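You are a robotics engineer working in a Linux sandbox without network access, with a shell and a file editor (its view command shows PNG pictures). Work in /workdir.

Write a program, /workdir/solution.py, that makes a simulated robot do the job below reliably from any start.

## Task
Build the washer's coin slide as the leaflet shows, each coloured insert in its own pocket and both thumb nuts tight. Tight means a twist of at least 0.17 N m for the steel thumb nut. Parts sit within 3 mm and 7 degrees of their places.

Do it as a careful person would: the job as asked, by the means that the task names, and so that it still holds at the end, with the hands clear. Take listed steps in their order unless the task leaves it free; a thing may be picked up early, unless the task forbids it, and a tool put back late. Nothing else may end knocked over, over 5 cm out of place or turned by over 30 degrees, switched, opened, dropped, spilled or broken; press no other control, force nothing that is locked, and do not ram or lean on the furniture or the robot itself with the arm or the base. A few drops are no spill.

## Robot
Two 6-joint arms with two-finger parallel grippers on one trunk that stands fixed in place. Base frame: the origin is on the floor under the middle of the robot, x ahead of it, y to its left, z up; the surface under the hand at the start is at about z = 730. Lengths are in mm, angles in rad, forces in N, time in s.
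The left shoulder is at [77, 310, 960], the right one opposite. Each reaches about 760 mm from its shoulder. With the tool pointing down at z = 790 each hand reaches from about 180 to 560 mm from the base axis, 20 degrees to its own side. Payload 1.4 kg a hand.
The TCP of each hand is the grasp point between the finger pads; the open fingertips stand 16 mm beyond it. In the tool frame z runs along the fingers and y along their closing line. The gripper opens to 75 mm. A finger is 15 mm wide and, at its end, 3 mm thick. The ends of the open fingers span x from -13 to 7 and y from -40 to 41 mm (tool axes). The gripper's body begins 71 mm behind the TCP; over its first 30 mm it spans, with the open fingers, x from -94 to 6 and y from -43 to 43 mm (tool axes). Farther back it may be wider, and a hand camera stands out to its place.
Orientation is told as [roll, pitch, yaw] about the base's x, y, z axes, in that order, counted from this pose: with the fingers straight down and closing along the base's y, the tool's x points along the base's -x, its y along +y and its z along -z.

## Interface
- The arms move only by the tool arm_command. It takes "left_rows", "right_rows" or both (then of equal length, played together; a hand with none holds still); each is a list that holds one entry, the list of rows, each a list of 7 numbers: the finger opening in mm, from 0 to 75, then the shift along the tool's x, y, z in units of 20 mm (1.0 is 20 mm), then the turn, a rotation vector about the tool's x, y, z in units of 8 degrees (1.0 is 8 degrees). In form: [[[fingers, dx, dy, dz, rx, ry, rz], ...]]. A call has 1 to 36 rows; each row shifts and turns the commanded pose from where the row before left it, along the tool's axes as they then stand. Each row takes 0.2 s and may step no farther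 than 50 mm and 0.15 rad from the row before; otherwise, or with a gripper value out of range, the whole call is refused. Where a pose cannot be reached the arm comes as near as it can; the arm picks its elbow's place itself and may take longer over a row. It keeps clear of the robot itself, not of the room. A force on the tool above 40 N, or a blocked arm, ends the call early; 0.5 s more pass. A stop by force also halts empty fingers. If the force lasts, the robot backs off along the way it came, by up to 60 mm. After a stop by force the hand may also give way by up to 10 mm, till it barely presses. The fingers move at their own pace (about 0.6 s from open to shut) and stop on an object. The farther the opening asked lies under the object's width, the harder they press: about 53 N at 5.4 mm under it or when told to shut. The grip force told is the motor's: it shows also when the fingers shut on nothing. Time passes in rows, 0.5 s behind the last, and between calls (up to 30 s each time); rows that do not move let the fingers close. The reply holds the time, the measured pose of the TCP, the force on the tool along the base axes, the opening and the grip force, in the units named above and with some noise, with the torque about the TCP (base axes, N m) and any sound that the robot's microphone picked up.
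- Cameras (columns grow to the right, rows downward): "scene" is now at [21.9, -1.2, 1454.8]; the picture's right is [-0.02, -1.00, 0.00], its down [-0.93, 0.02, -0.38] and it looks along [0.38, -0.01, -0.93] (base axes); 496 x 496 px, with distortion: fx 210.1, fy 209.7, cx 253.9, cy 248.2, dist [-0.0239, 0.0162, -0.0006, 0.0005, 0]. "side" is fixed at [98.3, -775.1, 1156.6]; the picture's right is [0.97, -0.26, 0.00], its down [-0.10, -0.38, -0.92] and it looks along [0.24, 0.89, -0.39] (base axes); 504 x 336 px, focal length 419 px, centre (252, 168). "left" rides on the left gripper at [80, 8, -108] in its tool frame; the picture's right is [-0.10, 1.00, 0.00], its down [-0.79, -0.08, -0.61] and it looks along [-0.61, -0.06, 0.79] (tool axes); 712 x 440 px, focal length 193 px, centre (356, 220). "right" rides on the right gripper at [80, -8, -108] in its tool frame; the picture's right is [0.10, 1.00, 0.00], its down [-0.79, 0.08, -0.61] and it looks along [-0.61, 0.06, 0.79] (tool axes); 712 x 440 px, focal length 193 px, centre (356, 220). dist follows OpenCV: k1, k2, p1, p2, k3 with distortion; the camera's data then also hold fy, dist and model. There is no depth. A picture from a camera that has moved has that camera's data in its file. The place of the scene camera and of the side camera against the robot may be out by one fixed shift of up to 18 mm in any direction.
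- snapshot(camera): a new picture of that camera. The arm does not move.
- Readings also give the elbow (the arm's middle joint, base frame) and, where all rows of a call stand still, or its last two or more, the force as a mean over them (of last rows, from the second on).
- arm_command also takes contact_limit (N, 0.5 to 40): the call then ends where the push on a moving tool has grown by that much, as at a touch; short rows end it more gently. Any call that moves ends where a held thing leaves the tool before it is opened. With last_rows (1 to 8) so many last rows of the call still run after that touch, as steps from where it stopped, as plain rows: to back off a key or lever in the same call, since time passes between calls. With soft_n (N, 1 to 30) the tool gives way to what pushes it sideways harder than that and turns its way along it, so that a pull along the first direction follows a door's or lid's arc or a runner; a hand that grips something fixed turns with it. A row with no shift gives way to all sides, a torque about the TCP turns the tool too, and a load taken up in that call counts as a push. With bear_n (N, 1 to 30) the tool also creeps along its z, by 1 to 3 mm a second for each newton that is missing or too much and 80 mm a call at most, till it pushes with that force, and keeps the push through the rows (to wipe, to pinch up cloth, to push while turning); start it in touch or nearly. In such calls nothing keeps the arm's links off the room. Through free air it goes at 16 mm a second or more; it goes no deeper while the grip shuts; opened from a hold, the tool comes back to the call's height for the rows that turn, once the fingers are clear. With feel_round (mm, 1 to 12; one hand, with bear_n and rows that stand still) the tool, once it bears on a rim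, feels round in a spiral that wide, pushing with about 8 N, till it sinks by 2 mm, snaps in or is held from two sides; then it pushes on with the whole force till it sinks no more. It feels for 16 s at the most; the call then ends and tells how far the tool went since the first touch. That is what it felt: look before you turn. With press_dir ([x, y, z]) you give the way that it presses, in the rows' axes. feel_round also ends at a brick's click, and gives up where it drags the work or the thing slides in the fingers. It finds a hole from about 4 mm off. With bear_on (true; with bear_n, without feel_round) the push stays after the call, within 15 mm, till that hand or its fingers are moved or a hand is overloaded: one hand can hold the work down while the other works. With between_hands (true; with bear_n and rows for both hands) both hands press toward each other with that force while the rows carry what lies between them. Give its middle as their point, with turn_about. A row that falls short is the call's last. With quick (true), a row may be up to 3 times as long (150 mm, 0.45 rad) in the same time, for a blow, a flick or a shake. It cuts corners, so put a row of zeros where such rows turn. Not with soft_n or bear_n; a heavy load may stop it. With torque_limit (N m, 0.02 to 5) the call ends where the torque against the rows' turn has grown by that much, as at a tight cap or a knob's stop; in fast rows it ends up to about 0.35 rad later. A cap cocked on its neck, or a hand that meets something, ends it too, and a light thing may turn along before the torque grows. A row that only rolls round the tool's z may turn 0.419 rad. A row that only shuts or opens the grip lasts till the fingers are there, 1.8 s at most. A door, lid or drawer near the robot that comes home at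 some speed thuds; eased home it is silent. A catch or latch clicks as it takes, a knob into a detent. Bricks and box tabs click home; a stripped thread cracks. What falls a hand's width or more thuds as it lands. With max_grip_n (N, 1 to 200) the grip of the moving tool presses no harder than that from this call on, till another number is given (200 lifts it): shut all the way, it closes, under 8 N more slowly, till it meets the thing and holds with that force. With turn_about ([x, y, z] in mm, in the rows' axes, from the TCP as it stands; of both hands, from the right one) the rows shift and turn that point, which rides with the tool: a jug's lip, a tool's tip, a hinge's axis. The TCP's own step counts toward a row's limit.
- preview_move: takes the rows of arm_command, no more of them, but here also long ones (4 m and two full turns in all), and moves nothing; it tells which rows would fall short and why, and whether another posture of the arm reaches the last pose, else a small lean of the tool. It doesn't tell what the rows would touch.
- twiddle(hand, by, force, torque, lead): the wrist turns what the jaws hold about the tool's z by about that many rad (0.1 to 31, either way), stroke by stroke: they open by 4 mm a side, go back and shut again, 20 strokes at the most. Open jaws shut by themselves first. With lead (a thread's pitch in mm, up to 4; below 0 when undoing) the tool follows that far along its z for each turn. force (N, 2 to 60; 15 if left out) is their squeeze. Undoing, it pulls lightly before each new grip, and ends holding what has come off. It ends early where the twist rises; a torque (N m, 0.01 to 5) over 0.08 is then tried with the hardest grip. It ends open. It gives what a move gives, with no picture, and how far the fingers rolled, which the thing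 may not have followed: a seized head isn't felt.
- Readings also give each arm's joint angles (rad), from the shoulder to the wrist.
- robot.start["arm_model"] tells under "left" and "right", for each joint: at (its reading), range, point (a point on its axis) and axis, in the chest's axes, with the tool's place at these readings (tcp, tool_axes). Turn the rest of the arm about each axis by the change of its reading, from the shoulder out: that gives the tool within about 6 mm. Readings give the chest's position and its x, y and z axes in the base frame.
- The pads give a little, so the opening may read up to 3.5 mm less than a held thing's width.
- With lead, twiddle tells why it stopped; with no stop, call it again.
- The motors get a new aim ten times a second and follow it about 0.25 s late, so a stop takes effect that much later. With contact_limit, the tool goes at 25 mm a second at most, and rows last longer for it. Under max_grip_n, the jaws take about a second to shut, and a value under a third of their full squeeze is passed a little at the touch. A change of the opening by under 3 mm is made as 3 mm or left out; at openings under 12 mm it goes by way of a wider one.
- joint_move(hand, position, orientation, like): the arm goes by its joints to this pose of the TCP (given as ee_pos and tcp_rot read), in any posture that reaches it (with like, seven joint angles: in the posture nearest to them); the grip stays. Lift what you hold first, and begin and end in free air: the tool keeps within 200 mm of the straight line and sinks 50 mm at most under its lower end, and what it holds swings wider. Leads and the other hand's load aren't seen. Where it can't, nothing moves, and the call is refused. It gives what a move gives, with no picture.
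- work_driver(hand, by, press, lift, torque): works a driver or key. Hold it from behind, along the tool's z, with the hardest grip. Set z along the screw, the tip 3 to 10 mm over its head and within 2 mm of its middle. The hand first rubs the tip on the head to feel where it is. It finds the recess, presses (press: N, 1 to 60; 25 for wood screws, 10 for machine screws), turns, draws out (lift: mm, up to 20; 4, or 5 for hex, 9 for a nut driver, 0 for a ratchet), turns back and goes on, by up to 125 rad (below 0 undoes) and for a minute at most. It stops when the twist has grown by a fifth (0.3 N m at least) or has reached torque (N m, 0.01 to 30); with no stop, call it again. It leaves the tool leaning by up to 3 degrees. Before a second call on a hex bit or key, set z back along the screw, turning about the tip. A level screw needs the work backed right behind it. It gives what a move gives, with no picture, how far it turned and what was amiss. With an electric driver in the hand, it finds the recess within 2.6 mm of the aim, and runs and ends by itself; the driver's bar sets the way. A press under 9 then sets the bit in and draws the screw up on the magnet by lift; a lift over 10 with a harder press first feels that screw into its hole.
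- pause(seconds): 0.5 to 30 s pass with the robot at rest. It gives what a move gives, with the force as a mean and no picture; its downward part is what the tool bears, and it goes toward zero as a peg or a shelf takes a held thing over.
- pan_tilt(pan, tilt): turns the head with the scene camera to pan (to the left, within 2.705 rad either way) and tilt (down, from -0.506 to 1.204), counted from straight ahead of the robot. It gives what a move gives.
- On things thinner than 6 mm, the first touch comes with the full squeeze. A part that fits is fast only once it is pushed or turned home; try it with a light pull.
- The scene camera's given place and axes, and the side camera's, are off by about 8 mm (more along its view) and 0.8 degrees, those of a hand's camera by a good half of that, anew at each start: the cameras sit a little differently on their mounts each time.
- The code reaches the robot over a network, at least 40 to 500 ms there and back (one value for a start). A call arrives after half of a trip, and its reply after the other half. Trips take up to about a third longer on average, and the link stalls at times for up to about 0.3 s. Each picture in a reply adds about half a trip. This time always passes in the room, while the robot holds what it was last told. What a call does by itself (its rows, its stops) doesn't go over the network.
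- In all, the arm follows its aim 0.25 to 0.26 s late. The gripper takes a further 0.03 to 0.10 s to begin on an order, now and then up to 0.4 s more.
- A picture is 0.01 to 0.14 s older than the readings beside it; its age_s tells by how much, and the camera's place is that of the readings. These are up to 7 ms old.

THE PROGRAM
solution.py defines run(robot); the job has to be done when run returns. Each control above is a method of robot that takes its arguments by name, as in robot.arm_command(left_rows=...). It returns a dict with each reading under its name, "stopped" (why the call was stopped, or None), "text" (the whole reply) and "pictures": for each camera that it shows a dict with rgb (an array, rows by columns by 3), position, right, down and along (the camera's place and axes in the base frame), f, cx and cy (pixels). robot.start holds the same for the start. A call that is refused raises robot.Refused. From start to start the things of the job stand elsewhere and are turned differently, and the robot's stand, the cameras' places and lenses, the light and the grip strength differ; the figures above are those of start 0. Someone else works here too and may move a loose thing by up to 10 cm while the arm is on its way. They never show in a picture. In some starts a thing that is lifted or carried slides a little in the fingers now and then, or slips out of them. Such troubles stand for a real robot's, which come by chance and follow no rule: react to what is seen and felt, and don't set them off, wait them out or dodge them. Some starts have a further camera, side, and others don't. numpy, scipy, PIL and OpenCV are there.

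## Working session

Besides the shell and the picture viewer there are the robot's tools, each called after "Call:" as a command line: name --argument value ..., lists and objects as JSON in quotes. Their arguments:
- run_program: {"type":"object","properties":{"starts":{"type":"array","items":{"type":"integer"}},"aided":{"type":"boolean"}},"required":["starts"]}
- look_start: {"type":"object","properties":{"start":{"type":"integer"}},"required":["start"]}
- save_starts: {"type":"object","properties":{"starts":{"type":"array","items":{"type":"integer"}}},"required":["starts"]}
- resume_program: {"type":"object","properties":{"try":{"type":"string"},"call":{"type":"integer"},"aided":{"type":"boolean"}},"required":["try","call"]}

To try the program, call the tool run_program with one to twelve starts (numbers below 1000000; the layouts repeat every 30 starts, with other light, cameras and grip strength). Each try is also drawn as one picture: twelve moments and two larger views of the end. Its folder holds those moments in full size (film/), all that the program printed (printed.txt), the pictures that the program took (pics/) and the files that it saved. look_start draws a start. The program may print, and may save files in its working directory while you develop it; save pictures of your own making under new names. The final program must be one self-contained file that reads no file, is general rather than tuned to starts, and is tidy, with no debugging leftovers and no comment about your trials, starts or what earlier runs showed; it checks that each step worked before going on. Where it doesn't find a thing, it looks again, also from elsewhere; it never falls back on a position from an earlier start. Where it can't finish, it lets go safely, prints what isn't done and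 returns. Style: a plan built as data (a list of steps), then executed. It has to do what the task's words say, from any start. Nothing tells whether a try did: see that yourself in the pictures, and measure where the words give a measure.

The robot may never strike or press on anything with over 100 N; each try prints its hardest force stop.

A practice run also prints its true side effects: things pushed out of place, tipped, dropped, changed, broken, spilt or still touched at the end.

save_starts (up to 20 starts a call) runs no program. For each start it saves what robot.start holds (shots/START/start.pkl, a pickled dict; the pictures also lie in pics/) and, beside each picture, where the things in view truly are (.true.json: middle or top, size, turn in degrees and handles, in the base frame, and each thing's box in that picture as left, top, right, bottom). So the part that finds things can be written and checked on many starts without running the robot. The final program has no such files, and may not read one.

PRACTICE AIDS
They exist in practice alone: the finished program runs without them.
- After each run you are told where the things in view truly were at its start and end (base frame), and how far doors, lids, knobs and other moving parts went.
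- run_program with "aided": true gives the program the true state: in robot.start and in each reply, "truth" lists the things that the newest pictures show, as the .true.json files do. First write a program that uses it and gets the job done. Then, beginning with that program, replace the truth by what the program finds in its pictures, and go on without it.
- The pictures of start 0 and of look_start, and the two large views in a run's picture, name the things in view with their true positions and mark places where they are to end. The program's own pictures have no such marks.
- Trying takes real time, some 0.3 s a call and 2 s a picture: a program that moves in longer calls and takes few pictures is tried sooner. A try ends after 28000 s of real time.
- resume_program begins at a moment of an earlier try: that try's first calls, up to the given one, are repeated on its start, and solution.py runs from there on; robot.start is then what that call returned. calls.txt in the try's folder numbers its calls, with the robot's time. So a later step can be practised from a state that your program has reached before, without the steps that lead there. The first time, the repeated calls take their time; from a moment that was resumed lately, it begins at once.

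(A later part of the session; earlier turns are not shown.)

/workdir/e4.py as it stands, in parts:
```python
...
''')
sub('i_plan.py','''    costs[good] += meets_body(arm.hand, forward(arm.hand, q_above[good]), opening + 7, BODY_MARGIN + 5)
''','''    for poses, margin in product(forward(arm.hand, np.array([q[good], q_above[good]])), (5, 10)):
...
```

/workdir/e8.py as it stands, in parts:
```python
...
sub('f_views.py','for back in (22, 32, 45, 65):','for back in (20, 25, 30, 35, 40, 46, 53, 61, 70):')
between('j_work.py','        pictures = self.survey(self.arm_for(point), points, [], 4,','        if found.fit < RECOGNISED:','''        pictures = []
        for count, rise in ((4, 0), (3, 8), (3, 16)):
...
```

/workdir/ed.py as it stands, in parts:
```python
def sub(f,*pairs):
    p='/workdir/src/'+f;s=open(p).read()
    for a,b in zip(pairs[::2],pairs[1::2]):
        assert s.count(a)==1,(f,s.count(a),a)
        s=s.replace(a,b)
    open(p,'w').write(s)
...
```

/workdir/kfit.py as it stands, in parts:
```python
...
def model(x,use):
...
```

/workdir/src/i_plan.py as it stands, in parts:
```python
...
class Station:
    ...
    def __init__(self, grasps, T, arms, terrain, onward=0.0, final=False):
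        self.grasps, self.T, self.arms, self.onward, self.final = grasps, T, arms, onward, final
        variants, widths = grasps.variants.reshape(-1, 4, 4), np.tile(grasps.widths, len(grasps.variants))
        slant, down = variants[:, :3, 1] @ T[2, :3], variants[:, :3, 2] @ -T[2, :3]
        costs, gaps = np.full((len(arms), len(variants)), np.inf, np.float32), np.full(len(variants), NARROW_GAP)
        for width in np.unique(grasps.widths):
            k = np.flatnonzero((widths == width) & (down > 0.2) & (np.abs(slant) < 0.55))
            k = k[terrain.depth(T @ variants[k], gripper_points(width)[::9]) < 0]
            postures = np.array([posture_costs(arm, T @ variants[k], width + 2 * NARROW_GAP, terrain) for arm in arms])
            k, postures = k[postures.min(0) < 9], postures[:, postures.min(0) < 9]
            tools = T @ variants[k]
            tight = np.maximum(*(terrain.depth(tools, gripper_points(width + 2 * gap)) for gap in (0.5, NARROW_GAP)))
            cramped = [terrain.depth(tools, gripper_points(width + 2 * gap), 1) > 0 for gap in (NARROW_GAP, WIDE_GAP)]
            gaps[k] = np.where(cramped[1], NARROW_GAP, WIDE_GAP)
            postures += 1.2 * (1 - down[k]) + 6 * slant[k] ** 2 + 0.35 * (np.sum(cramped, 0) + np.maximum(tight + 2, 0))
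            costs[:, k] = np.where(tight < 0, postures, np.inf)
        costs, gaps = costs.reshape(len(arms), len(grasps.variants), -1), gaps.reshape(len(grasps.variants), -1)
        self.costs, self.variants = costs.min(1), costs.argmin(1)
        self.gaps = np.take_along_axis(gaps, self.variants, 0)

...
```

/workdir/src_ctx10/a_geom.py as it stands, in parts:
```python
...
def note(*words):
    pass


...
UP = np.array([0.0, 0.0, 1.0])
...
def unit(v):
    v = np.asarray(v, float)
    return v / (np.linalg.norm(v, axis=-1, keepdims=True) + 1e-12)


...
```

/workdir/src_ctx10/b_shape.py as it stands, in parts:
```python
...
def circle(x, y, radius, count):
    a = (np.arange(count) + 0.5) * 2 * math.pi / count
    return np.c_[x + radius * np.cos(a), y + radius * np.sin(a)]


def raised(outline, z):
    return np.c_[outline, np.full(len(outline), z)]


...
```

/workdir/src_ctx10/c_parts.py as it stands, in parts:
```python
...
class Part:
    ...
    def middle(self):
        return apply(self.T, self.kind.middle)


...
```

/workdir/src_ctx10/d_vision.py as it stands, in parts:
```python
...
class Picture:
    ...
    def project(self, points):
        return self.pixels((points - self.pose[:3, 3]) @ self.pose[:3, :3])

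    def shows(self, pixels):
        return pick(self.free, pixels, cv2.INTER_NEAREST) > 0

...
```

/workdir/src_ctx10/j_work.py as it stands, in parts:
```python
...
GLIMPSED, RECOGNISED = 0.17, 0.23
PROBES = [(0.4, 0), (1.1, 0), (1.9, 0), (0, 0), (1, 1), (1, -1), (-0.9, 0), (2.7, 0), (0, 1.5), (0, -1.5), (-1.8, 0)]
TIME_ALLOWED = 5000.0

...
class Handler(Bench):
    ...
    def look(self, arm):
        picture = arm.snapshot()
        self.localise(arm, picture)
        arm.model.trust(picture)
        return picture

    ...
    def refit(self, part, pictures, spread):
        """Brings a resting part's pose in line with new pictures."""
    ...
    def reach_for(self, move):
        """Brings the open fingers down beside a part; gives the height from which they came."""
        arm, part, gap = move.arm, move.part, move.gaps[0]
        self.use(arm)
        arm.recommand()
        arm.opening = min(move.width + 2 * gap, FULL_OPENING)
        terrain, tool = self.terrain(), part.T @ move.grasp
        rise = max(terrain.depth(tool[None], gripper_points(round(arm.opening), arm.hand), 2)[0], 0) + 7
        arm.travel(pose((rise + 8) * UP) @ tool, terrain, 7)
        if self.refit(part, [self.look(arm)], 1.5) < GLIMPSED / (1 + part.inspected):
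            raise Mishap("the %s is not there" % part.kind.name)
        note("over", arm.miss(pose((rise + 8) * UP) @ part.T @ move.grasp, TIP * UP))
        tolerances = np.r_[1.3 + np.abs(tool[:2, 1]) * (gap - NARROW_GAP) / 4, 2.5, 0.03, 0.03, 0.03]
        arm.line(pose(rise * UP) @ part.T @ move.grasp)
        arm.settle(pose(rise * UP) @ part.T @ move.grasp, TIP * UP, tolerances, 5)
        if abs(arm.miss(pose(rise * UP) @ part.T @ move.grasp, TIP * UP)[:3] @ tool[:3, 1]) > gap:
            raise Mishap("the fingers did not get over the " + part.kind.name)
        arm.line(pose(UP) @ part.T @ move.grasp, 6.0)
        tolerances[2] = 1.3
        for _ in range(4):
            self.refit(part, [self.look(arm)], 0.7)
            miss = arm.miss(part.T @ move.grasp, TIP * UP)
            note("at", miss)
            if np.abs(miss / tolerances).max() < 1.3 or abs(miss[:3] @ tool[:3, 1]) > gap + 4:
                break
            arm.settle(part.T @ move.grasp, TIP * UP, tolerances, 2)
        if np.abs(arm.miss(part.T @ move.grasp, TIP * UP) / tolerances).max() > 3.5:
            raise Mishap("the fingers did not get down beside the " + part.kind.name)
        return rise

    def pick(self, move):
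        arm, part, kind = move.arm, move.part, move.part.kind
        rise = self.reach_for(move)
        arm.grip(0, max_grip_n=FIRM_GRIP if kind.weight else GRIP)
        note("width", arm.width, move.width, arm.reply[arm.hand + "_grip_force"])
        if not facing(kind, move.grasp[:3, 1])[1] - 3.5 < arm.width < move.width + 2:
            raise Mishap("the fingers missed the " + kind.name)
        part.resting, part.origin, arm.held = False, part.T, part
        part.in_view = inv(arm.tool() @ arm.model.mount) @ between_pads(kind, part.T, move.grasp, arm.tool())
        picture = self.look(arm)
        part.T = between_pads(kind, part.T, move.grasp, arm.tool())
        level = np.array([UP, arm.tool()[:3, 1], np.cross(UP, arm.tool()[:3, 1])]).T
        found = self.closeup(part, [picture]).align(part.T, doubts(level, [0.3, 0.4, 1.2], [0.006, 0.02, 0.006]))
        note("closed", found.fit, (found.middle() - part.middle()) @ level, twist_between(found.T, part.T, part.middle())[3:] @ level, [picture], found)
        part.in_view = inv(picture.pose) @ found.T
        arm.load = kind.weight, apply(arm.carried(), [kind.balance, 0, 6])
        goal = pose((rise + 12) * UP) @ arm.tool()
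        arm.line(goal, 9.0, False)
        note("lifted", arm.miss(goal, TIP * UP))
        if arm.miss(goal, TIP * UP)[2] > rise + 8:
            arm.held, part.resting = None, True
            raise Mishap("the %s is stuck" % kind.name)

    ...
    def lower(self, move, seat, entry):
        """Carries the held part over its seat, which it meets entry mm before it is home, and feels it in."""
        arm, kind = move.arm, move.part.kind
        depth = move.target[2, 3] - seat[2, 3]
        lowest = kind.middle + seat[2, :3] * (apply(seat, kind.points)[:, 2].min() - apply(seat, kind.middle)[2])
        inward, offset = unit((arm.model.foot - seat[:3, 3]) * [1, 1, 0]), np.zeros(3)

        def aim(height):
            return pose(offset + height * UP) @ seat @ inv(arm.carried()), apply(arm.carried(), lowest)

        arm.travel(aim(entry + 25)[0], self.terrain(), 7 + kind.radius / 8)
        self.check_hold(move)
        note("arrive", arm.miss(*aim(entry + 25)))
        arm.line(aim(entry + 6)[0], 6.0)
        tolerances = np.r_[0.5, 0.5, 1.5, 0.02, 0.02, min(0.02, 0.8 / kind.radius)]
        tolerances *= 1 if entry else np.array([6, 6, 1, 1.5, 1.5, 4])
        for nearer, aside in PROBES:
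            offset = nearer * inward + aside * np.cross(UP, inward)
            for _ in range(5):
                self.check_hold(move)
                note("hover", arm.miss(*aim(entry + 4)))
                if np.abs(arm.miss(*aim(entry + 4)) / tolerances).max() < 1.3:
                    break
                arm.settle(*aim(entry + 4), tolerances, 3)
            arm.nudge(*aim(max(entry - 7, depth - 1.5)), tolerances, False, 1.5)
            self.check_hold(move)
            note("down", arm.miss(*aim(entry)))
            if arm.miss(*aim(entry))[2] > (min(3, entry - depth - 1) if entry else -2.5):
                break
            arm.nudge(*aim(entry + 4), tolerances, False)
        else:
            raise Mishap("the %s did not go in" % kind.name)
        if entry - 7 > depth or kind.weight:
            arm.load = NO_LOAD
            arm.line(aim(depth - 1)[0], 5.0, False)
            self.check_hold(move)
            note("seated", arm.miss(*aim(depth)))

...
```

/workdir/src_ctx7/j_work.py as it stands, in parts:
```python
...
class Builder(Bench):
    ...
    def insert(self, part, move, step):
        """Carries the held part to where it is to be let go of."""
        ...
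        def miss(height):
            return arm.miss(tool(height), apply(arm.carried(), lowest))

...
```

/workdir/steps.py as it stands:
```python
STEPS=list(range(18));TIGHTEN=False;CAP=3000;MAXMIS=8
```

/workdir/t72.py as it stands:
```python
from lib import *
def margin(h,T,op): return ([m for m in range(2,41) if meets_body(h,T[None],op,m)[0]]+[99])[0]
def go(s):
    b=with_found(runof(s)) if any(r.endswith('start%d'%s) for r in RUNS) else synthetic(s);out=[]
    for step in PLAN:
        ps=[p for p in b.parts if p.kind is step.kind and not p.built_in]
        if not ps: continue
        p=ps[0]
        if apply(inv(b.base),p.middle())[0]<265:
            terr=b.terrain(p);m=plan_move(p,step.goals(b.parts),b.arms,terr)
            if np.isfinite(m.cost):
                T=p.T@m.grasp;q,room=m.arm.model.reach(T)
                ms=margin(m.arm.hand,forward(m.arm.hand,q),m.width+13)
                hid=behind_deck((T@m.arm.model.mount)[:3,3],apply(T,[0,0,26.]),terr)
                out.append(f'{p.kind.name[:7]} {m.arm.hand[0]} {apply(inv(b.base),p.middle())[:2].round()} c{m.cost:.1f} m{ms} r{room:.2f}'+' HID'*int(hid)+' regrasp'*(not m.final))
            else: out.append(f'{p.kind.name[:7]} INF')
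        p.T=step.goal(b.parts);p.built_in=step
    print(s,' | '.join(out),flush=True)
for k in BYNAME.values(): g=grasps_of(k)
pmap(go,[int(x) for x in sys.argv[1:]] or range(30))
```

```bash
cd /workdir && export OMP_NUM_THREADS=1 OPENBLAS_NUM_THREADS=1 && cat > /tmp/e.py <<'E'
import sys;sys.path.insert(0,'/workdir')
from ed import *
sub('i_plan.py','''            k, postures = k[postures.min(0) < 9], postures[:, postures.min(0) < 9]''','''            k, postures = k[postures.min(0) < 14], postures[:, postures.min(0) < 14]''')
sub('j_work.py','''        if self.refit(part, [self.look(arm)], 1.5) < GLIMPSED / (1 + part.inspected):
''','''        picture = self.look(arm)
        least = GLIMPSED / 2 * picture.shows(picture.project(part.middle())) if part.inspected else GLIMPSED
        if self.refit(part, [picture], 1.5) < least:
''')
E
python /tmp/e.py; python t72.py 12; for r in 026_start9 026_start28 026_start16 026_start18; do echo == $r; awk '/MOVE coin carrier/{f=1} /TIME coin carrier/{f=0} f' runs/$r/notes.txt | grep -v "track\|hold" | cut -c1-150; done
```

```text
12 coin ca r [233.  47.] c0.3 m39 r0.95 | ratchet r [ 246. -288.] c1.2 m33 r0.35 | blue in r [ 227. -220.] c1.6 m21 r0.45 | green i r [ 181. -264.] c13.7 m12 r0.60 HID | chute c l [239. 268.] c0.4 m34 r0.64
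== 026_start9
196 MOVE coin carrier right [-155 -30 24] True True 0.20 13.20 [-0.00 -0.00 -1.00] [0.00 0.00 -1.00]
201 refit coin carrier 0.62 [-0.45 -0.31 -0.40] #91(0.62) T[2 -1 1.1] tilt0
201 over [-3.4 -5.3 0.0|-1.0 0.3 0.2]
206 refit coin carrier 0.66 [0.07 0.09 -0.14] #92(0.63) T[1 -1 1.2] tilt0
206 at [-0.8 -1.7 -1.9|-0.2 0.1 -0.1]
208 refit coin carrier 0.66 [0.03 0.07 -0.07] #93(0.63) T[1 -1 1.3] tilt0
208 at [-0.3 -1.2 -1.2|-0.0 -0.0 -0.1]
209 width 13.90 13.20 57.30
210 closed 0.64 [0.11 -0.09 -0.19] [0.00 -0.00 -0.00] #94(0.64) T[1 -1 1.5] tilt0
211 lifted [8.6 3.4 2.2|0.5 -1.7 0.0]
213 arrive [3.9 5.3 8.0|0.5 -1.1 -0.5]
215 hover [2.1 0.2 2.5|0.1 -0.6 -0.1]
219 hover [0.6 0.9 -0.0|0.3 -0.1 -0.2]
223 hover [1.4 0.1 -0.5|0.1 -0.5 0.3]
227 hover [1.6 0.8 -0.3|0.2 -0.3 -0.1]
229 hover [0.4 0.4 -0.2|0.2 -0.1 -0.1]
231 down [-1.9 -1.9 0.4|-0.3 0.1 -0.1]
233 hover [2.5 -0.2 0.4|0.0 -0.8 -0.1]
237 hover [2.3 0.2 0.7|0.2 -0.7 -0.1]
241 hover [0.4 -1.1 -1.1|-0.1 -0.2 0.1]
244 hover [0.0 0.4 -0.5|0.3 -0.2 0.0]
246 down [0.7 -4.7 1.1|-1.1 -0.8 0.1]
248 hover [1.9 1.6 2.6|0.7 -0.8 0.0]
252 hover [0.8 -0.1 0.2|0.3 -0.7 0.4]
256 hover [0.8 0.7 0.6|0.5 -0.6 0.3]
260 hover [0.8 -0.4 -0.0|0.1 -0.5 -0.0]
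264 hover [0.4 -0.3 0.2|0.2 -0.5 0.2]
266 down [-3.5 -2.8 0.1|-0.4 0.2 0.0]
268 hover [2.3 1.7 -1.0|0.4 -0.4 0.0]
272 hover [0.4 0.1 -1.4|0.1 -0.1 0.3]
274 down [-1.6 -1.8 0.1|-0.4 0.1 0.1]
276 hover [1.4 -0.7 -0.3|0.1 -0.4 0.1]
280 hover [0.5 -0.4 0.1|0.3 -0.3 0.5]
282 down [-0.4 -0.7 0.1|0.2 -0.1 -0.1]
284 hover [-0.7 1.5 3.7|0.3 -0.3 -0.1]
288 hover [0.1 -0.3 0.0|-1.6 -0.8 -0.3]
292 hover [-0.1 0.3 0.4|-1.4 -0.7 -0.3]
294 down [0.0 -0.2 1.0|-0.8 -0.8 0.1]
296 hover [3.3 0.1 -1.8|-0.8 -0.8 0.1]
299 hover [0.6 0.3 -1.2|-0.7 -0.1 0.1]
301 down [-2.8 -1.1 0.4|-0.9 0.2 0.1]
303 hover [-3.2 -2.1 -2.9|-0.9 0.0 0.1]
307 hover [-0.2 -0.1 0.2|-0.3 -0.7 0.1]
309 down [-0.9 -2.0 0.9|-0.8 -0.9 0.1]
311 hover [2.3 -0.2 -1.4|-0.4 -0.5 0.1]
315 hover [0.4 -0.1 -0.9|-0.3 -0.2 0.2]
317 down [-2.0 -1.2 0.2|-0.5 0.2 -0.1]
319 hover [-0.0 3.8 -0.2|-0.1 -0.3 -0.1]
322 hover [1.0 -0.7 -0.9|-0.4 -0.4 0.0]
325 hover [0.0 0.3 -0.2|-0.1 -0.2 0.4]
327 down [-0.2 -1.2 4.8|-0.4 -0.5 -0.1]
329 seated [-1.6 -0.0 0.9|0.3 0.4 0.1]
332 refit coin carrier 0.51 [0.45 1.28 -0.98] #137(0.66) T[1 -1 1.2] tilt0
332 placed [0.5 1.3 -1.0|0.1 -0.4 0.1]
== 026_start28
160 MOVE coin carrier left [-155 -30 24] True True 0.25 13.20 [-0.00 -0.00 -1.00] [-0.00 -0.00 -1.00]
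163 refit coin carrier 0.67 [-0.09 -0.19 -0.17] #70(0.67) T[1 -0 1.0] tilt0
163 over [-0.7 2.4 -1.7|0.1 0.1 -0.9]
166 refit coin carrier 0.68 [0.08 0.18 -0.09] #71(0.67) T[1 -0 1.1] tilt0
166 at [-0.1 1.3 -1.6|0.1 0.1 -0.1]
167 width 13.70 13.20 60.00
168 closed 0.67 [-0.05 -0.22 0.01] [-0.00 -0.00 0.00] #72(0.67) T[1 -0 1.1] tilt0
169 lifted [2.7 -4.7 1.9|-0.8 -0.7 -0.1]
171 arrive [-2.6 -4.7 9.2|-0.5 -0.4 0.2]
173 hover [-1.6 -2.4 2.9|-0.0 -0.2 0.0]
177 hover [0.5 -0.4 -0.9|0.2 -0.3 0.3]
179 down [2.0 -1.7 1.4|-0.4 -1.0 0.2]
181 hover [0.3 -0.8 2.0|-0.2 -0.6 0.2]
185 hover [1.3 -1.0 3.9|-0.6 -1.2 -0.0]
189 hover [1.1 -0.8 -0.3|-0.5 -1.0 -0.0]
193 hover [-0.6 0.3 5.5|-0.6 -1.1 -0.0]
197 hover [-1.2 0.8 1.0|-0.6 -1.2 -0.0]
202 down [0.2 -0.3 1.6|-0.9 -1.5 -0.0]
204 hover [-1.2 0.5 0.1|-0.6 -1.2 -0.0]
208 hover [-0.7 0.8 0.0|-0.7 -1.2 -0.3]
212 hover [0.7 -1.0 -0.8|-1.0 -1.6 0.1]
216 hover [-0.8 0.5 1.1|-0.8 -1.4 -0.1]
220 hover [-1.0 0.6 1.2|-0.8 -1.4 -0.1]
225 down [-3.7 2.4 0.2|-0.5 -0.8 -0.1]
227 hover [1.5 -1.2 -1.7|-1.0 -1.5 -0.1]
231 hover [-0.9 0.6 -0.7|-0.6 -1.0 -0.1]
235 hover [0.1 -0.1 1.6|-0.8 -1.3 -0.1]
237 down [-1.4 0.9 3.9|-0.8 -1.2 -0.1]
239 seated [-1.2 2.1 -9.7|0.1 1.0 0.2]
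242 refit coin carrier 0.56 [0.93 -2.51 3.43] #94(0.71) T[0 -1 1.8] tilt4
242 placed [0.9 -2.7 3.3|3.9 -0.3 -0.2]
250 inspect coin carrier 0.56 0.54 lead 2.60 [-0.27 -0.66 0.55] [-0.07 0.01 1.00] [-0.07 0.00 1.00] #96(0.73) #97(0.69) #98(0.73) #99(0.64) T[1 -1 1.2
250 MOVE coin carrier left [1 -60 41] True True 0.40 13.20 [-0.38 0.07 -0.92] [-0.38 0.00 -0.92]
253 refit coin carrier 0.64 [0.12 0.37 -0.04] #100(0.71) T[0 -1 1.3] tilt4
253 over [-2.5 3.1 -1.9|0.6 0.7 -1.4]
257 refit coin carrier 0.62 [-0.05 -0.05 -0.02] #101(0.71) T[0 -1 1.3] tilt4
257 at [0.3 2.0 -2.7|0.3 0.2 -0.1]
259 refit coin carrier 0.62 [0.05 0.05 -0.03] #102(0.71) T[0 -1 1.3] tilt4
259 at [0.6 -0.3 1.0|-0.4 0.2 -0.2]
260 width 13.70 13.20 59.90
261 closed 0.59 [-0.42 -0.40 -0.06] [-0.00 0.00 0.01] #103(0.72) T[1 -1 1.1] tilt4
262 lifted [3.4 -5.8 5.5|-1.2 -1.0 -0.0]
264 arrive [-0.2 2.8 4.8|0.5 -0.3 0.2]
266 hover [0.2 0.5 2.4|-0.0 -0.3 0.0]
270 hover [0.0 0.2 2.2|-0.1 -0.2 -0.0]
274 hover [-0.3 -0.3 1.9|-0.2 -0.0 -0.1]
276 down [1.1 -1.8 8.8|-0.9 -0.7 -0.0]
278 seated [0.5 0.3 -0.1|-0.2 -0.4 0.1]
281 refit coin carrier 0.58 [-0.30 0.14 -0.96] #110(0.72) T[1 -1 1.2] tilt0
281 placed [-0.3 0.1 -1.0|0.1 -0.1 -0.1]
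== 026_start16
174 MOVE coin carrier left [-139 -23 24] False True 4.31 58.00 [-0.00 -0.00 -1.00] [0.00 0.00 -1.00]
178 refit coin carrier 0.49 [0.02 -0.52 0.20] #75(0.63) T[-1 1 0.7] tilt0
178 over [-1.2 -0.4 1.4|0.2 -0.0 -1.3]
181 refit coin carrier 0.53 [-0.02 0.04 0.01] #76(0.59) T[-1 1 0.7] tilt0
181 at [1.0 -0.4 -1.2|-0.1 -0.2 -0.0]
182 width 58.00 58.00 54.50
183 closed 0.53 [0.05 0.20 -0.12] [-0.00 -0.00 -0.00] #77(0.58) T[-1 0 0.6] tilt0
184 lifted [3.6 -0.4 4.4|-0.2 -1.1 -0.0]
186 SLID [0.1 0.2 -4.9|-0.7 0.2 0.0]
186 arrive [2.4 -0.9 9.1|0.3 -0.9 1.1]
188 hover [2.7 -2.0 2.3|-0.6 -0.9 -0.4]
192 hover [0.7 -0.6 2.0|-0.3 -0.4 -0.1]
196 hover [-0.4 0.2 -0.6|-0.0 -0.1 -0.1]
198 down [-0.7 0.5 -0.7|-0.0 -0.1 -0.1]
200 seated [-1.8 1.3 -0.5|0.3 0.3 -0.1]
203 refit coin carrier 0.58 [1.30 -1.10 0.09] #84(0.60) T[-1 0 0.8] tilt0
203 placed [1.3 -1.1 0.1|-0.3 0.1 0.0]
203 MOVE coin carrier right [-138 -24 24] True True 0.44 13.20 [-0.38 -0.00 -0.92] [-0.38 0.00 -0.92]
207 refit coin carrier 0.67 [-0.47 -0.05 0.04] #85(0.65) T[-1 0 0.7] tilt0
207 over [0.7 -2.5 1.7|-0.1 -0.0 0.1]
210 refit coin carrier 0.62 [-0.08 0.12 -0.04] #86(0.62) T[-1 0 0.8] tilt0
210 at [-0.3 -1.0 -1.7|-0.2 0.1 -0.2]
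212 refit coin carrier 0.63 [0.01 0.00 0.06] #87(0.61) T[-1 0 0.7] tilt0
212 at [0.1 0.0 0.4|0.1 -0.1 -0.2]
213 width 13.70 13.20 54.80
214 closed 0.57 [0.04 -0.32 -0.49] [-0.00 -0.00 -0.00] #88(0.62) T[-1 -0 0.8] tilt0
215 lifted [3.1 4.5 4.3|0.9 -0.7 0.1]
217 arrive [0.3 8.6 10.3|0.8 -0.8 -1.0]
219 hover [2.2 -0.4 2.9|0.2 -0.2 -0.1]
223 hover [1.0 -0.0 0.7|0.3 0.1 -0.0]
226 hover [0.4 0.2 0.7|0.3 0.2 0.2]
228 down [-0.6 -0.4 5.9|0.3 0.1 0.3]
230 seated [0.1 -0.5 0.1|-0.3 -0.1 0.1]
233 refit coin carrier 0.55 [-0.35 0.09 -0.87] #95(0.67) T[-2 0 1.1] tilt0
233 placed [-0.4 0.1 -0.9|0.1 -0.1 0.0]
== 026_start18
150 MOVE coin carrier right [-155 -30 24] True True 0.20 13.20 [-0.00 -0.00 -1.00] [-0.00 0.00 -1.00]
154 refit coin carrier 0.49 [-0.43 0.18 -0.24] #66(0.52) T[2 -1 1.0] tilt0
154 over [-3.9 -3.1 -0.9|-0.8 0.5 0.4]
159 refit coin carrier 0.55 [0.12 -0.19 0.01] #67(0.53) T[2 -0 1.0] tilt0
159 at [-1.0 -0.3 -0.9|-0.1 0.3 0.1]
160 width 13.70 13.20 53.60
161 closed 0.54 [0.07 -0.16 0.08] [0.00 0.00 -0.00] #68(0.54) T[1 -0 0.9] tilt0
162 lifted [4.9 4.0 2.0|0.5 -1.2 0.3]
164 arrive [-0.4 3.6 3.9|0.1 0.0 -0.5]
166 hover [1.4 0.4 0.8|0.0 -0.3 0.1]
170 hover [0.9 1.2 1.2|0.3 -0.3 0.3]
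174 hover [1.1 0.2 0.6|0.0 -0.4 0.3]
176 hover [0.2 -0.1 -1.1|-0.1 -0.1 0.3]
178 down [-1.4 -1.2 0.5|-0.3 0.1 -0.0]
180 hover [-0.7 0.3 1.4|0.1 -0.1 -0.1]
182 hover [0.2 -0.4 0.9|-0.2 -0.1 -0.4]
184 down [0.8 -1.0 0.4|-0.3 -0.5 -0.3]
186 hover [-0.4 0.2 0.8|0.2 -0.2 -0.2]
188 down [0.2 0.2 6.9|0.3 -0.7 -0.2]
190 seated [-1.7 -0.8 0.2|-0.2 0.2 -0.2]
193 refit coin carrier 0.46 [0.53 -0.14 -0.50] #81(0.53) T[1 -1 0.7] tilt0
193 placed [0.5 -0.1 -0.5|-0.2 -0.4 -0.2]
```

```bash
cd /workdir && export OMP_NUM_THREADS=1 OPENBLAS_NUM_THREADS=1 && cat t63.py; python t63.py runs/026_* ; grep -h TIME runs/026_start18/notes.txt
```

```text
import glob,re,sys
for r in sys.argv[1:]:
    L=open(f'{r}/notes.txt').read().splitlines();cur=None;out=[]
    for l in L:
        w=l.split()
        if len(w)<2: continue
        if '28' in r and int(w[0])>540: break
        if w[1]=='MOVE':
            cur=[' '.join(w[2:5])[:22],l.split('[')[-1][:5],'True True' in l,[]];out.append(cur)
        if w[1]=='hover': h=l.split('[')[1].split('|')[0]
        if w[1]=='down' and cur: cur[3].append(h+' > '+l.split('[')[1].split('|')[0])
    print(r,[len(c[3]) for c in out if c[2]])
    for c in out:
        if c[2] and len(c[3])>1: print('  ',c[0],c[1],' | '.join(c[3][:9]))
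runs/026_start16 [1, 2, 1, 1, 1, 1, 1, 1, 2, 1, 3, 1, 1, 1, 1, 1, 0, 1, 1]
   guide roller left -0.61 0.5 -0.3 0.1 > -2.6 1.0 0.8 | 0.6 -0.5 0.1 > -1.9 0.8 3.7
   black insert right -0.71 -0.4 -0.1 -0.9 > -1.3 -0.4 1.8 | 0.4 0.3 0.3 > -0.8 -0.6 7.5
   blue insert left -0.61 0.3 -0.2 -2.0 > -0.8 1.0 1.1 | -0.1 0.1 -0.9 > -1.2 0.7 1.4 | 0.5 -0.4 0.2 > -1.6 0.5 4.3
runs/026_start18 [1, 1, 1, 1, 3, 7, 1, 1, 1, 5, 1, 1, 1, 4, 1, 1, 1, 1]
   coin carrier right -0.00 0.2 -0.1 -1.1 > -1.4 -1.2 0.5 | 0.2 -0.4 0.9 > 0.8 -1.0 0.4 | -0.4 0.2 0.8 > 0.2 0.2 6.9
   ratchet bar right 0.00  0.0 0.2 0.5 > 1.2 1.2 0.2 | 0.4 0.3 1.4 > 0.8 0.9 0.1 | -0.5 -0.0 1.0 > 0.2 0.8 0.1 | 0.6 0.6 -0.7 > 1.9 1.9 0.1 | 0.2 -0.3 1.4 > 1.1 0.7 0.2 | -0.6 0.4 0.1 > 0.5 1.1 0.2 | 0.1 0.3 -0.6 > 0.2 0.1 4.8
   yellow insert right -0.00 -0.5 -0.6 -0.9 > 1.6 0.3 0.2 | -0.3 -0.4 1.2 > 1.0 -0.0 0.2 | 0.2 -0.0 -0.7 > -0.1 -0.1 0.2 | 0.4 0.2 -1.9 > 2.2 0.9 0.2 | -0.4 -0.1 0.3 > -0.8 -0.6 5.5
   black insert right -0.00 -0.3 0.3 -1.6 > 2.3 1.4 0.9 | -0.1 -0.1 0.8 > 1.7 0.8 0.9 | 0.2 0.0 -0.3 > 2.0 0.8 0.9 | 0.4 0.3 -0.6 > -0.4 -0.1 5.8
runs/026_start28 [1, 2, 1, 1, 4, 1, 1, 1, 1, 1, 1, 1, 1, 1]
   guide roller left 0.13  0.1 -0.3 0.2 > -3.1 1.8 -0.7 | -0.1 -0.0 -0.1 > -0.6 0.3 5.5
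   coin carrier left -0.00 0.5 -0.4 -0.9 > 2.0 -1.7 1.4 | -1.2 0.8 1.0 > 0.2 -0.3 1.6 | -1.0 0.6 1.2 > -3.7 2.4 0.2 | 0.1 -0.1 1.6 > -1.4 0.9 3.9
runs/026_start9 [0, 1, 1, 1, 1, 10, 0, 0, 1, 1, 1, 0, 0, 0, 0, 0, 0]
   coin carrier right 0.00  0.4 0.4 -0.2 > -1.9 -1.9 0.4 | 0.0 0.4 -0.5 > 0.7 -4.7 1.1 | 0.4 -0.3 0.2 > -3.5 -2.8 0.1 | 0.4 0.1 -1.4 > -1.6 -1.8 0.1 | 0.5 -0.4 0.1 > -0.4 -0.7 0.1 | -0.1 0.3 0.4 > 0.0 -0.2 1.0 | 0.6 0.3 -1.2 > -2.8 -1.1 0.4 | -0.2 -0.1 0.2 > -0.9 -2.0 0.9 | 0.4 -0.1 -0.9 > -2.0 -1.2 0.2
78 TIME guide roller 261 46 211
98 TIME guide roller 315 48 246
123 TIME guide roller 370 50 290
150 TIME guide roller 424 52 336
193 TIME coin carrier 582 56 407
327 TIME ratchet bar 919 77 654
348 TIME return spring 976 79 694
375 TIME return spring 1056 81 738
415 TIME black insert 1173 85 808
474 TIME yellow insert 1347 90 899
501 TIME blue insert 1421 93 940
531 TIME green insert 1514 98 1000
617 TIME yellow insert 1785 119 1180
664 TIME black insert 1930 124 1253
694 TIME chute cover 2037 130 1314
720 TIME thumb nut 2115 133 1366
745 TIME thumb nut 2188 135 1410
768 TIME price plate 2256 138 1447
```

```bash
cd /workdir && export OMP_NUM_THREADS=1 OPENBLAS_NUM_THREADS=1 && cat > /tmp/e.py <<'E'
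import sys;sys.path.insert(0,'/workdir')
from ed import *
sub('j_work.py','''PROBES = [(0.4, 0), (1.1, 0), (1.9, 0), (0, 0), (1, 1), (1, -1), (-0.9, 0), (2.7, 0), (0, 1.5), (0, -1.5), (-1.8, 0)]
''','''PROBES = raised(np.vstack([circle(0, 0, radius, 4) for radius in (0, 1.3, 2.3)]), 0)
''','''        inward, offset = unit((arm.model.foot - seat[:3, 3]) * [1, 1, 0]), np.zeros(3)
''','''        offset = 0.3 * unit((arm.model.foot - seat[:3, 3]) * [1, 1, 0])
''','''        for nearer, aside in PROBES:
            offset = nearer * inward + aside * np.cross(UP, inward)
''','''        for spot in PROBES:
''','''            note("down", arm.miss(*aim(entry)))
            if arm.miss(*aim(entry))[2] > (min(3, entry - depth - 1) if entry else -2.5):
                break
''','''            landing = offset - arm.miss(*aim(entry))[:3]
            note("down", np.r_[landing, -arm.miss(*aim(entry))[3:]], offset)
            if landing[2] < (-min(3, entry - depth - 1) if entry else 2.5):
                break
            offset = np.clip(offset + 0.6 * (spot - landing), -3.5, 3.5) * [1, 1, 0]
''','''        """Carries the held part over its seat, which it meets entry mm before it is home, and feels it in."""
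''','''        """Carries the held part over its seat, which it meets entry mm before it is home, and feels it in.

        Each time that it lands on the rim, the aim is offset against the way that it drifted."""
''')
E
python /tmp/e.py; ./mk.sh exp_a.py steps.py
```

```text
(no output)
```

Call:
run_program --starts '[39,42,37,56]' --aided true

```text
start 39: the program ran to its end; ended at 1744 s after 981 calls; force stops 0; side effects: none; picture: runs/027_start39/film.png
truly, at the start (base frame, mm): coin carrier middle [264.0, -45.0, 765.0], turned -88.0 degrees; guide roller middle [507.0, 154.0, 749.0], turned 19.0 degrees; guide roller middle [406.0, 131.0, 749.0], turned 59.0 degrees; guide roller middle [547.0, 193.0, 739.0], turned -97.0 degrees; guide roller middle [212.0, 105.0, 749.0], turned 82.0 degrees; return spring middle [501.0, 268.0, 748.0], turned 44.0 degrees; return spring middle [324.0, 112.0, 748.0], turned -70.0 degrees; ratchet bar middle [211.0, -113.0, 750.0], turned -93.0 degrees; yellow coin insert middle [204.0, -357.0, 753.0], turned -179.0 degrees; black blank insert middle [203.0, 33.0, 753.0], turned -90.0 degrees; blue coin insert middle [179.0, -221.0, 743.0], turned 69.0 degrees; green coin insert middle [291.0, -201.0, 753.0], turned -3.0 degrees; black blank insert middle [503.0, -262.0, 753.0], turned 67.0 degrees; yellow coin insert middle [453.0, -342.0, 753.0], turned -31.0 degrees; chute cover middle [263.0, 250.0, 758.0], turned 3.0 degrees; price plate middle [305.0, -303.0, 761.0], turned -88.0 degrees
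truly, at the end (base frame, mm): coin carrier middle [420.0, -66.0, 777.0], turned -88.0 degrees; guide roller middle [458.0, -38.0, 769.0], turned 50.0 degrees; guide roller middle [378.0, 19.0, 769.0], turned 98.0 degrees; guide roller middle [380.0, -41.0, 769.0], turned 133.0 degrees; guide roller middle [456.0, 22.0, 769.0], turned 96.0 degrees; return spring middle [435.0, 59.0, 768.0], turned -88.0 degrees; return spring middle [397.0, 58.0, 768.0], turned 92.0 degrees; ratchet bar middle [419.0, -25.0, 773.0], turned -88.0 degrees; yellow coin insert middle [441.0, -118.0, 776.0], turned 92.0 degrees; black blank insert middle [440.0, -72.0, 776.0], turned -88.0 degrees; blue coin insert middle [420.0, -72.0, 776.0], turned 92.0 degrees; green coin insert middle [422.0, -119.0, 776.0], turned -89.0 degrees; black blank insert middle [402.0, -119.0, 776.0], turned -89.0 degrees; yellow coin insert middle [402.0, -73.0, 776.0], turned -88.0 degrees; chute cover middle [416.0, 16.0, 799.0], turned -88.0 degrees; price plate middle [416.0, 29.0, 817.0], turned -88.0 degrees
STOP 483 arm_command None [('right hand out of reach, approached as far as the arm can', "row 11 (row 11: the arm would meet the robot's body; short by 24.0 mm and 0.052 rad)")]
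Stopped: dev cap
Not done: price plate
cpu 179 real 3009 mishaps ['331 MISHAP the return spring slid too far in the fingers', '620 MISHAP the black insert slid too far in the fingers']

start 42: the program ran to its end; ended at 1297 s after 654 calls; force stops 0; side effects: none; picture: runs/027_start42/film.png
truly, at the start (base frame, mm): coin carrier middle [238.0, 48.0, 765.0], turned -91.0 degrees; guide roller middle [499.0, 323.0, 749.0], turned 22.0 degrees; guide roller middle [328.0, 404.0, 739.0], turned -176.0 degrees; guide roller middle [483.0, 150.0, 749.0], turned 68.0 degrees; guide roller middle [509.0, 396.0, 739.0], turned -24.0 degrees; return spring middle [442.0, 368.0, 748.0], turned 34.0 degrees; return spring middle [361.0, 272.0, 748.0], turned 21.0 degrees; ratchet bar middle [248.0, -287.0, 748.0], turned -95.0 degrees; yellow coin insert middle [403.0, -301.0, 734.0], turned -7.0 degrees; black blank insert middle [407.0, 201.0, 753.0], turned -179.0 degrees; blue coin insert middle [229.0, -218.0, 753.0], turned -20.0 degrees; green coin insert middle [183.0, -263.0, 753.0], turned -148.0 degrees; black blank insert middle [498.0, 89.0, 753.0], turned 6.0 degrees; yellow coin insert middle [484.0, -135.0, 753.0], turned -167.0 degrees; chute cover middle [246.0, 268.0, 761.0], turned -91.0 degrees; price plate middle [267.0, -213.0, 761.0], turned -91.0 degrees
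truly, at the end (base frame, mm): coin carrier middle [393.0, 19.0, 777.0], turned -91.0 degrees; guide roller middle [431.0, 45.0, 769.0], turned -133.0 degrees; guide roller middle [354.0, 46.0, 769.0], turned 46.0 degrees; guide roller middle [433.0, 105.0, 769.0], turned 80.0 degrees; guide roller middle [355.0, 106.0, 769.0], turned -164.0 degrees; return spring middle [375.0, 144.0, 768.0], turned -91.0 degrees; return spring middle [413.0, 143.0, 768.0], turned -91.0 degrees; ratchet bar middle [393.0, 61.0, 773.0], turned 90.0 degrees; yellow coin insert middle [374.0, 13.0, 776.0], turned 89.0 degrees; black blank insert middle [374.0, -34.0, 776.0], turned -90.0 degrees; blue coin insert middle [393.0, 13.0, 776.0], turned -91.0 degrees; green coin insert middle [393.0, -33.0, 776.0], turned -90.0 degrees; black blank insert middle [412.0, 12.0, 776.0], turned 90.0 degrees; yellow coin insert middle [411.0, -34.0, 776.0], turned -91.0 degrees; chute cover middle [394.0, 101.0, 799.0], turned -91.0 degrees; price plate middle [395.0, 114.0, 817.0], turned -91.0 degrees
The coin slide is built and both nuts are tight.
cpu 112 real 2069 mishaps ['153 MISHAP the guide roller is not there']

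start 37: the program ran to its end; ended at 585 s after 322 calls; force stops 0; side effects: none; picture: runs/027_start37/film.png
truly, at the start (base frame, mm): coin carrier middle [309.0, 18.0, 765.0], turned -93.0 degrees; guide roller middle [339.0, 367.0, 739.0], turned 171.0 degrees; guide roller middle [604.0, 247.0, 739.0], turned -88.0 degrees; guide roller middle [528.0, 212.0, 749.0], turned -116.0 degrees; guide roller middle [503.0, 324.0, 749.0], turned -158.0 degrees; return spring middle [475.0, 257.0, 748.0], turned -75.0 degrees; return spring middle [534.0, 254.0, 748.0], turned -16.0 degrees; ratchet bar middle [200.0, -233.0, 736.0], turned -77.0 degrees; yellow coin insert middle [550.0, -223.0, 753.0], turned 74.0 degrees; black blank insert middle [476.0, -309.0, 753.0], turned -59.0 degrees; blue coin insert middle [531.0, -259.0, 753.0], turned -174.0 degrees; green coin insert middle [295.0, -185.0, 753.0], turned -76.0 degrees; black blank insert middle [553.0, -292.0, 753.0], turned -177.0 degrees; yellow coin insert middle [309.0, -301.0, 753.0], turned 165.0 degrees; chute cover middle [298.0, 257.0, 761.0], turned -19.0 degrees; price plate middle [328.0, -243.0, 761.0], turned -93.0 degrees
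truly, at the end (base frame, mm): coin carrier middle [462.0, -17.0, 777.0], turned -93.0 degrees; guide roller middle [425.0, 12.0, 769.0], turned 162.0 degrees; guide roller middle [427.0, 72.0, 769.0], turned 74.0 degrees; guide roller middle [502.0, 8.0, 769.0], turned -113.0 degrees; guide roller middle [505.0, 68.0, 769.0], turned -156.0 degrees; return spring middle [475.0, 257.0, 748.0], turned -75.0 degrees; return spring middle [534.0, 254.0, 748.0], turned -16.0 degrees; ratchet bar middle [200.0, -233.0, 736.0], turned -77.0 degrees; yellow coin insert middle [550.0, -223.0, 753.0], turned 74.0 degrees; black blank insert middle [476.0, -309.0, 753.0], turned -59.0 degrees; blue coin insert middle [531.0, -259.0, 753.0], turned -174.0 degrees; green coin insert middle [295.0, -185.0, 753.0], turned -76.0 degrees; black blank insert middle [553.0, -292.0, 753.0], turned -177.0 degrees; yellow coin insert middle [309.0, -301.0, 753.0], turned 165.0 degrees; chute cover middle [298.0, 257.0, 761.0], turned -19.0 degrees; price plate middle [328.0, -243.0, 761.0], turned -93.0 degrees
Stopped: dev cap
Not done: ratchet bar, return spring, return spring, black insert, yellow insert, blue insert, green insert, yellow insert, black insert, chute cover, thumb nut, thumb nut, price plate
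cpu 84 real 904 mishaps ['231 MISHAP there is no way to take the ratchet bar', '241 MISHAP there is no way to take the ratchet bar', '251 MISHAP there is no way to take the ratchet bar', '261 MISHAP there is no way to take the ratchet bar', '271 MISHAP there is no way to take the ratchet bar', '281 MISHAP there is no way to take the ratchet bar', '291 MISHAP there is no way to take the ratchet bar', '301 MISHAP there is no way to take the ratchet bar', '311 MISHAP there is no way to take the ratchet bar']

start 56: the program ran to its end; ended at 1352 s after 815 calls; force stops 0; side effects: none; picture: runs/027_start56/film.png
truly, at the start (base frame, mm): coin carrier middle [277.0, 5.0, 765.0], turned -90.0 degrees; guide roller middle [216.0, 19.0, 749.0], turned 138.0 degrees; guide roller middle [519.0, -22.0, 749.0], turned -165.0 degrees; guide roller middle [406.0, 321.0, 749.0], turned -135.0 degrees; guide roller middle [489.0, 247.0, 749.0], turned 61.0 degrees; return spring middle [193.0, 202.0, 738.0], turned -92.0 degrees; return spring middle [407.0, 246.0, 748.0], turned -134.0 degrees; ratchet bar middle [261.0, -308.0, 750.0], turned 6.0 degrees; yellow coin insert middle [388.0, -330.0, 743.0], turned -14.0 degrees; black blank insert middle [270.0, -227.0, 753.0], turned -115.0 degrees; blue coin insert middle [210.0, -247.0, 753.0], turned -72.0 degrees; green coin insert middle [526.0, -150.0, 753.0], turned 156.0 degrees; black blank insert middle [213.0, -49.0, 753.0], turned -86.0 degrees; yellow coin insert middle [535.0, -237.0, 753.0], turned 6.0 degrees; chute cover middle [283.0, 226.0, 761.0], turned -90.0 degrees; price plate middle [310.0, -255.0, 761.0], turned -90.0 degrees
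truly, at the end (base frame, mm): coin carrier middle [433.0, -22.0, 777.0], turned -90.0 degrees; guide roller middle [393.0, 5.0, 769.0], turned 78.0 degrees; guide roller middle [471.0, 5.0, 769.0], turned -167.0 degrees; guide roller middle [471.0, 65.0, 769.0], turned -106.0 degrees; guide roller middle [393.0, 65.0, 769.0], turned 64.0 degrees; return spring middle [414.0, 103.0, 768.0], turned 90.0 degrees; return spring middle [452.0, 103.0, 768.0], turned 90.0 degrees; ratchet bar middle [433.0, 19.0, 773.0], turned 90.0 degrees; yellow coin insert middle [452.0, -74.0, 776.0], turned -90.0 degrees; black blank insert middle [452.0, -28.0, 776.0], turned -90.0 degrees; blue coin insert middle [433.0, -28.0, 776.0], turned 89.0 degrees; green coin insert middle [433.0, -74.0, 776.0], turned 90.0 degrees; black blank insert middle [414.0, -75.0, 776.0], turned -90.0 degrees; yellow coin insert middle [414.0, -28.0, 776.0], turned 90.0 degrees; chute cover middle [433.0, 61.0, 799.0], turned -90.0 degrees; price plate middle [434.0, 74.0, 817.0], turned -90.0 degrees
The coin slide is built and both nuts are tight.
cpu 180 real 2305 mishaps ['119 MISHAP the guide roller is not there', '368 MISHAP the return spring is not there']
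```

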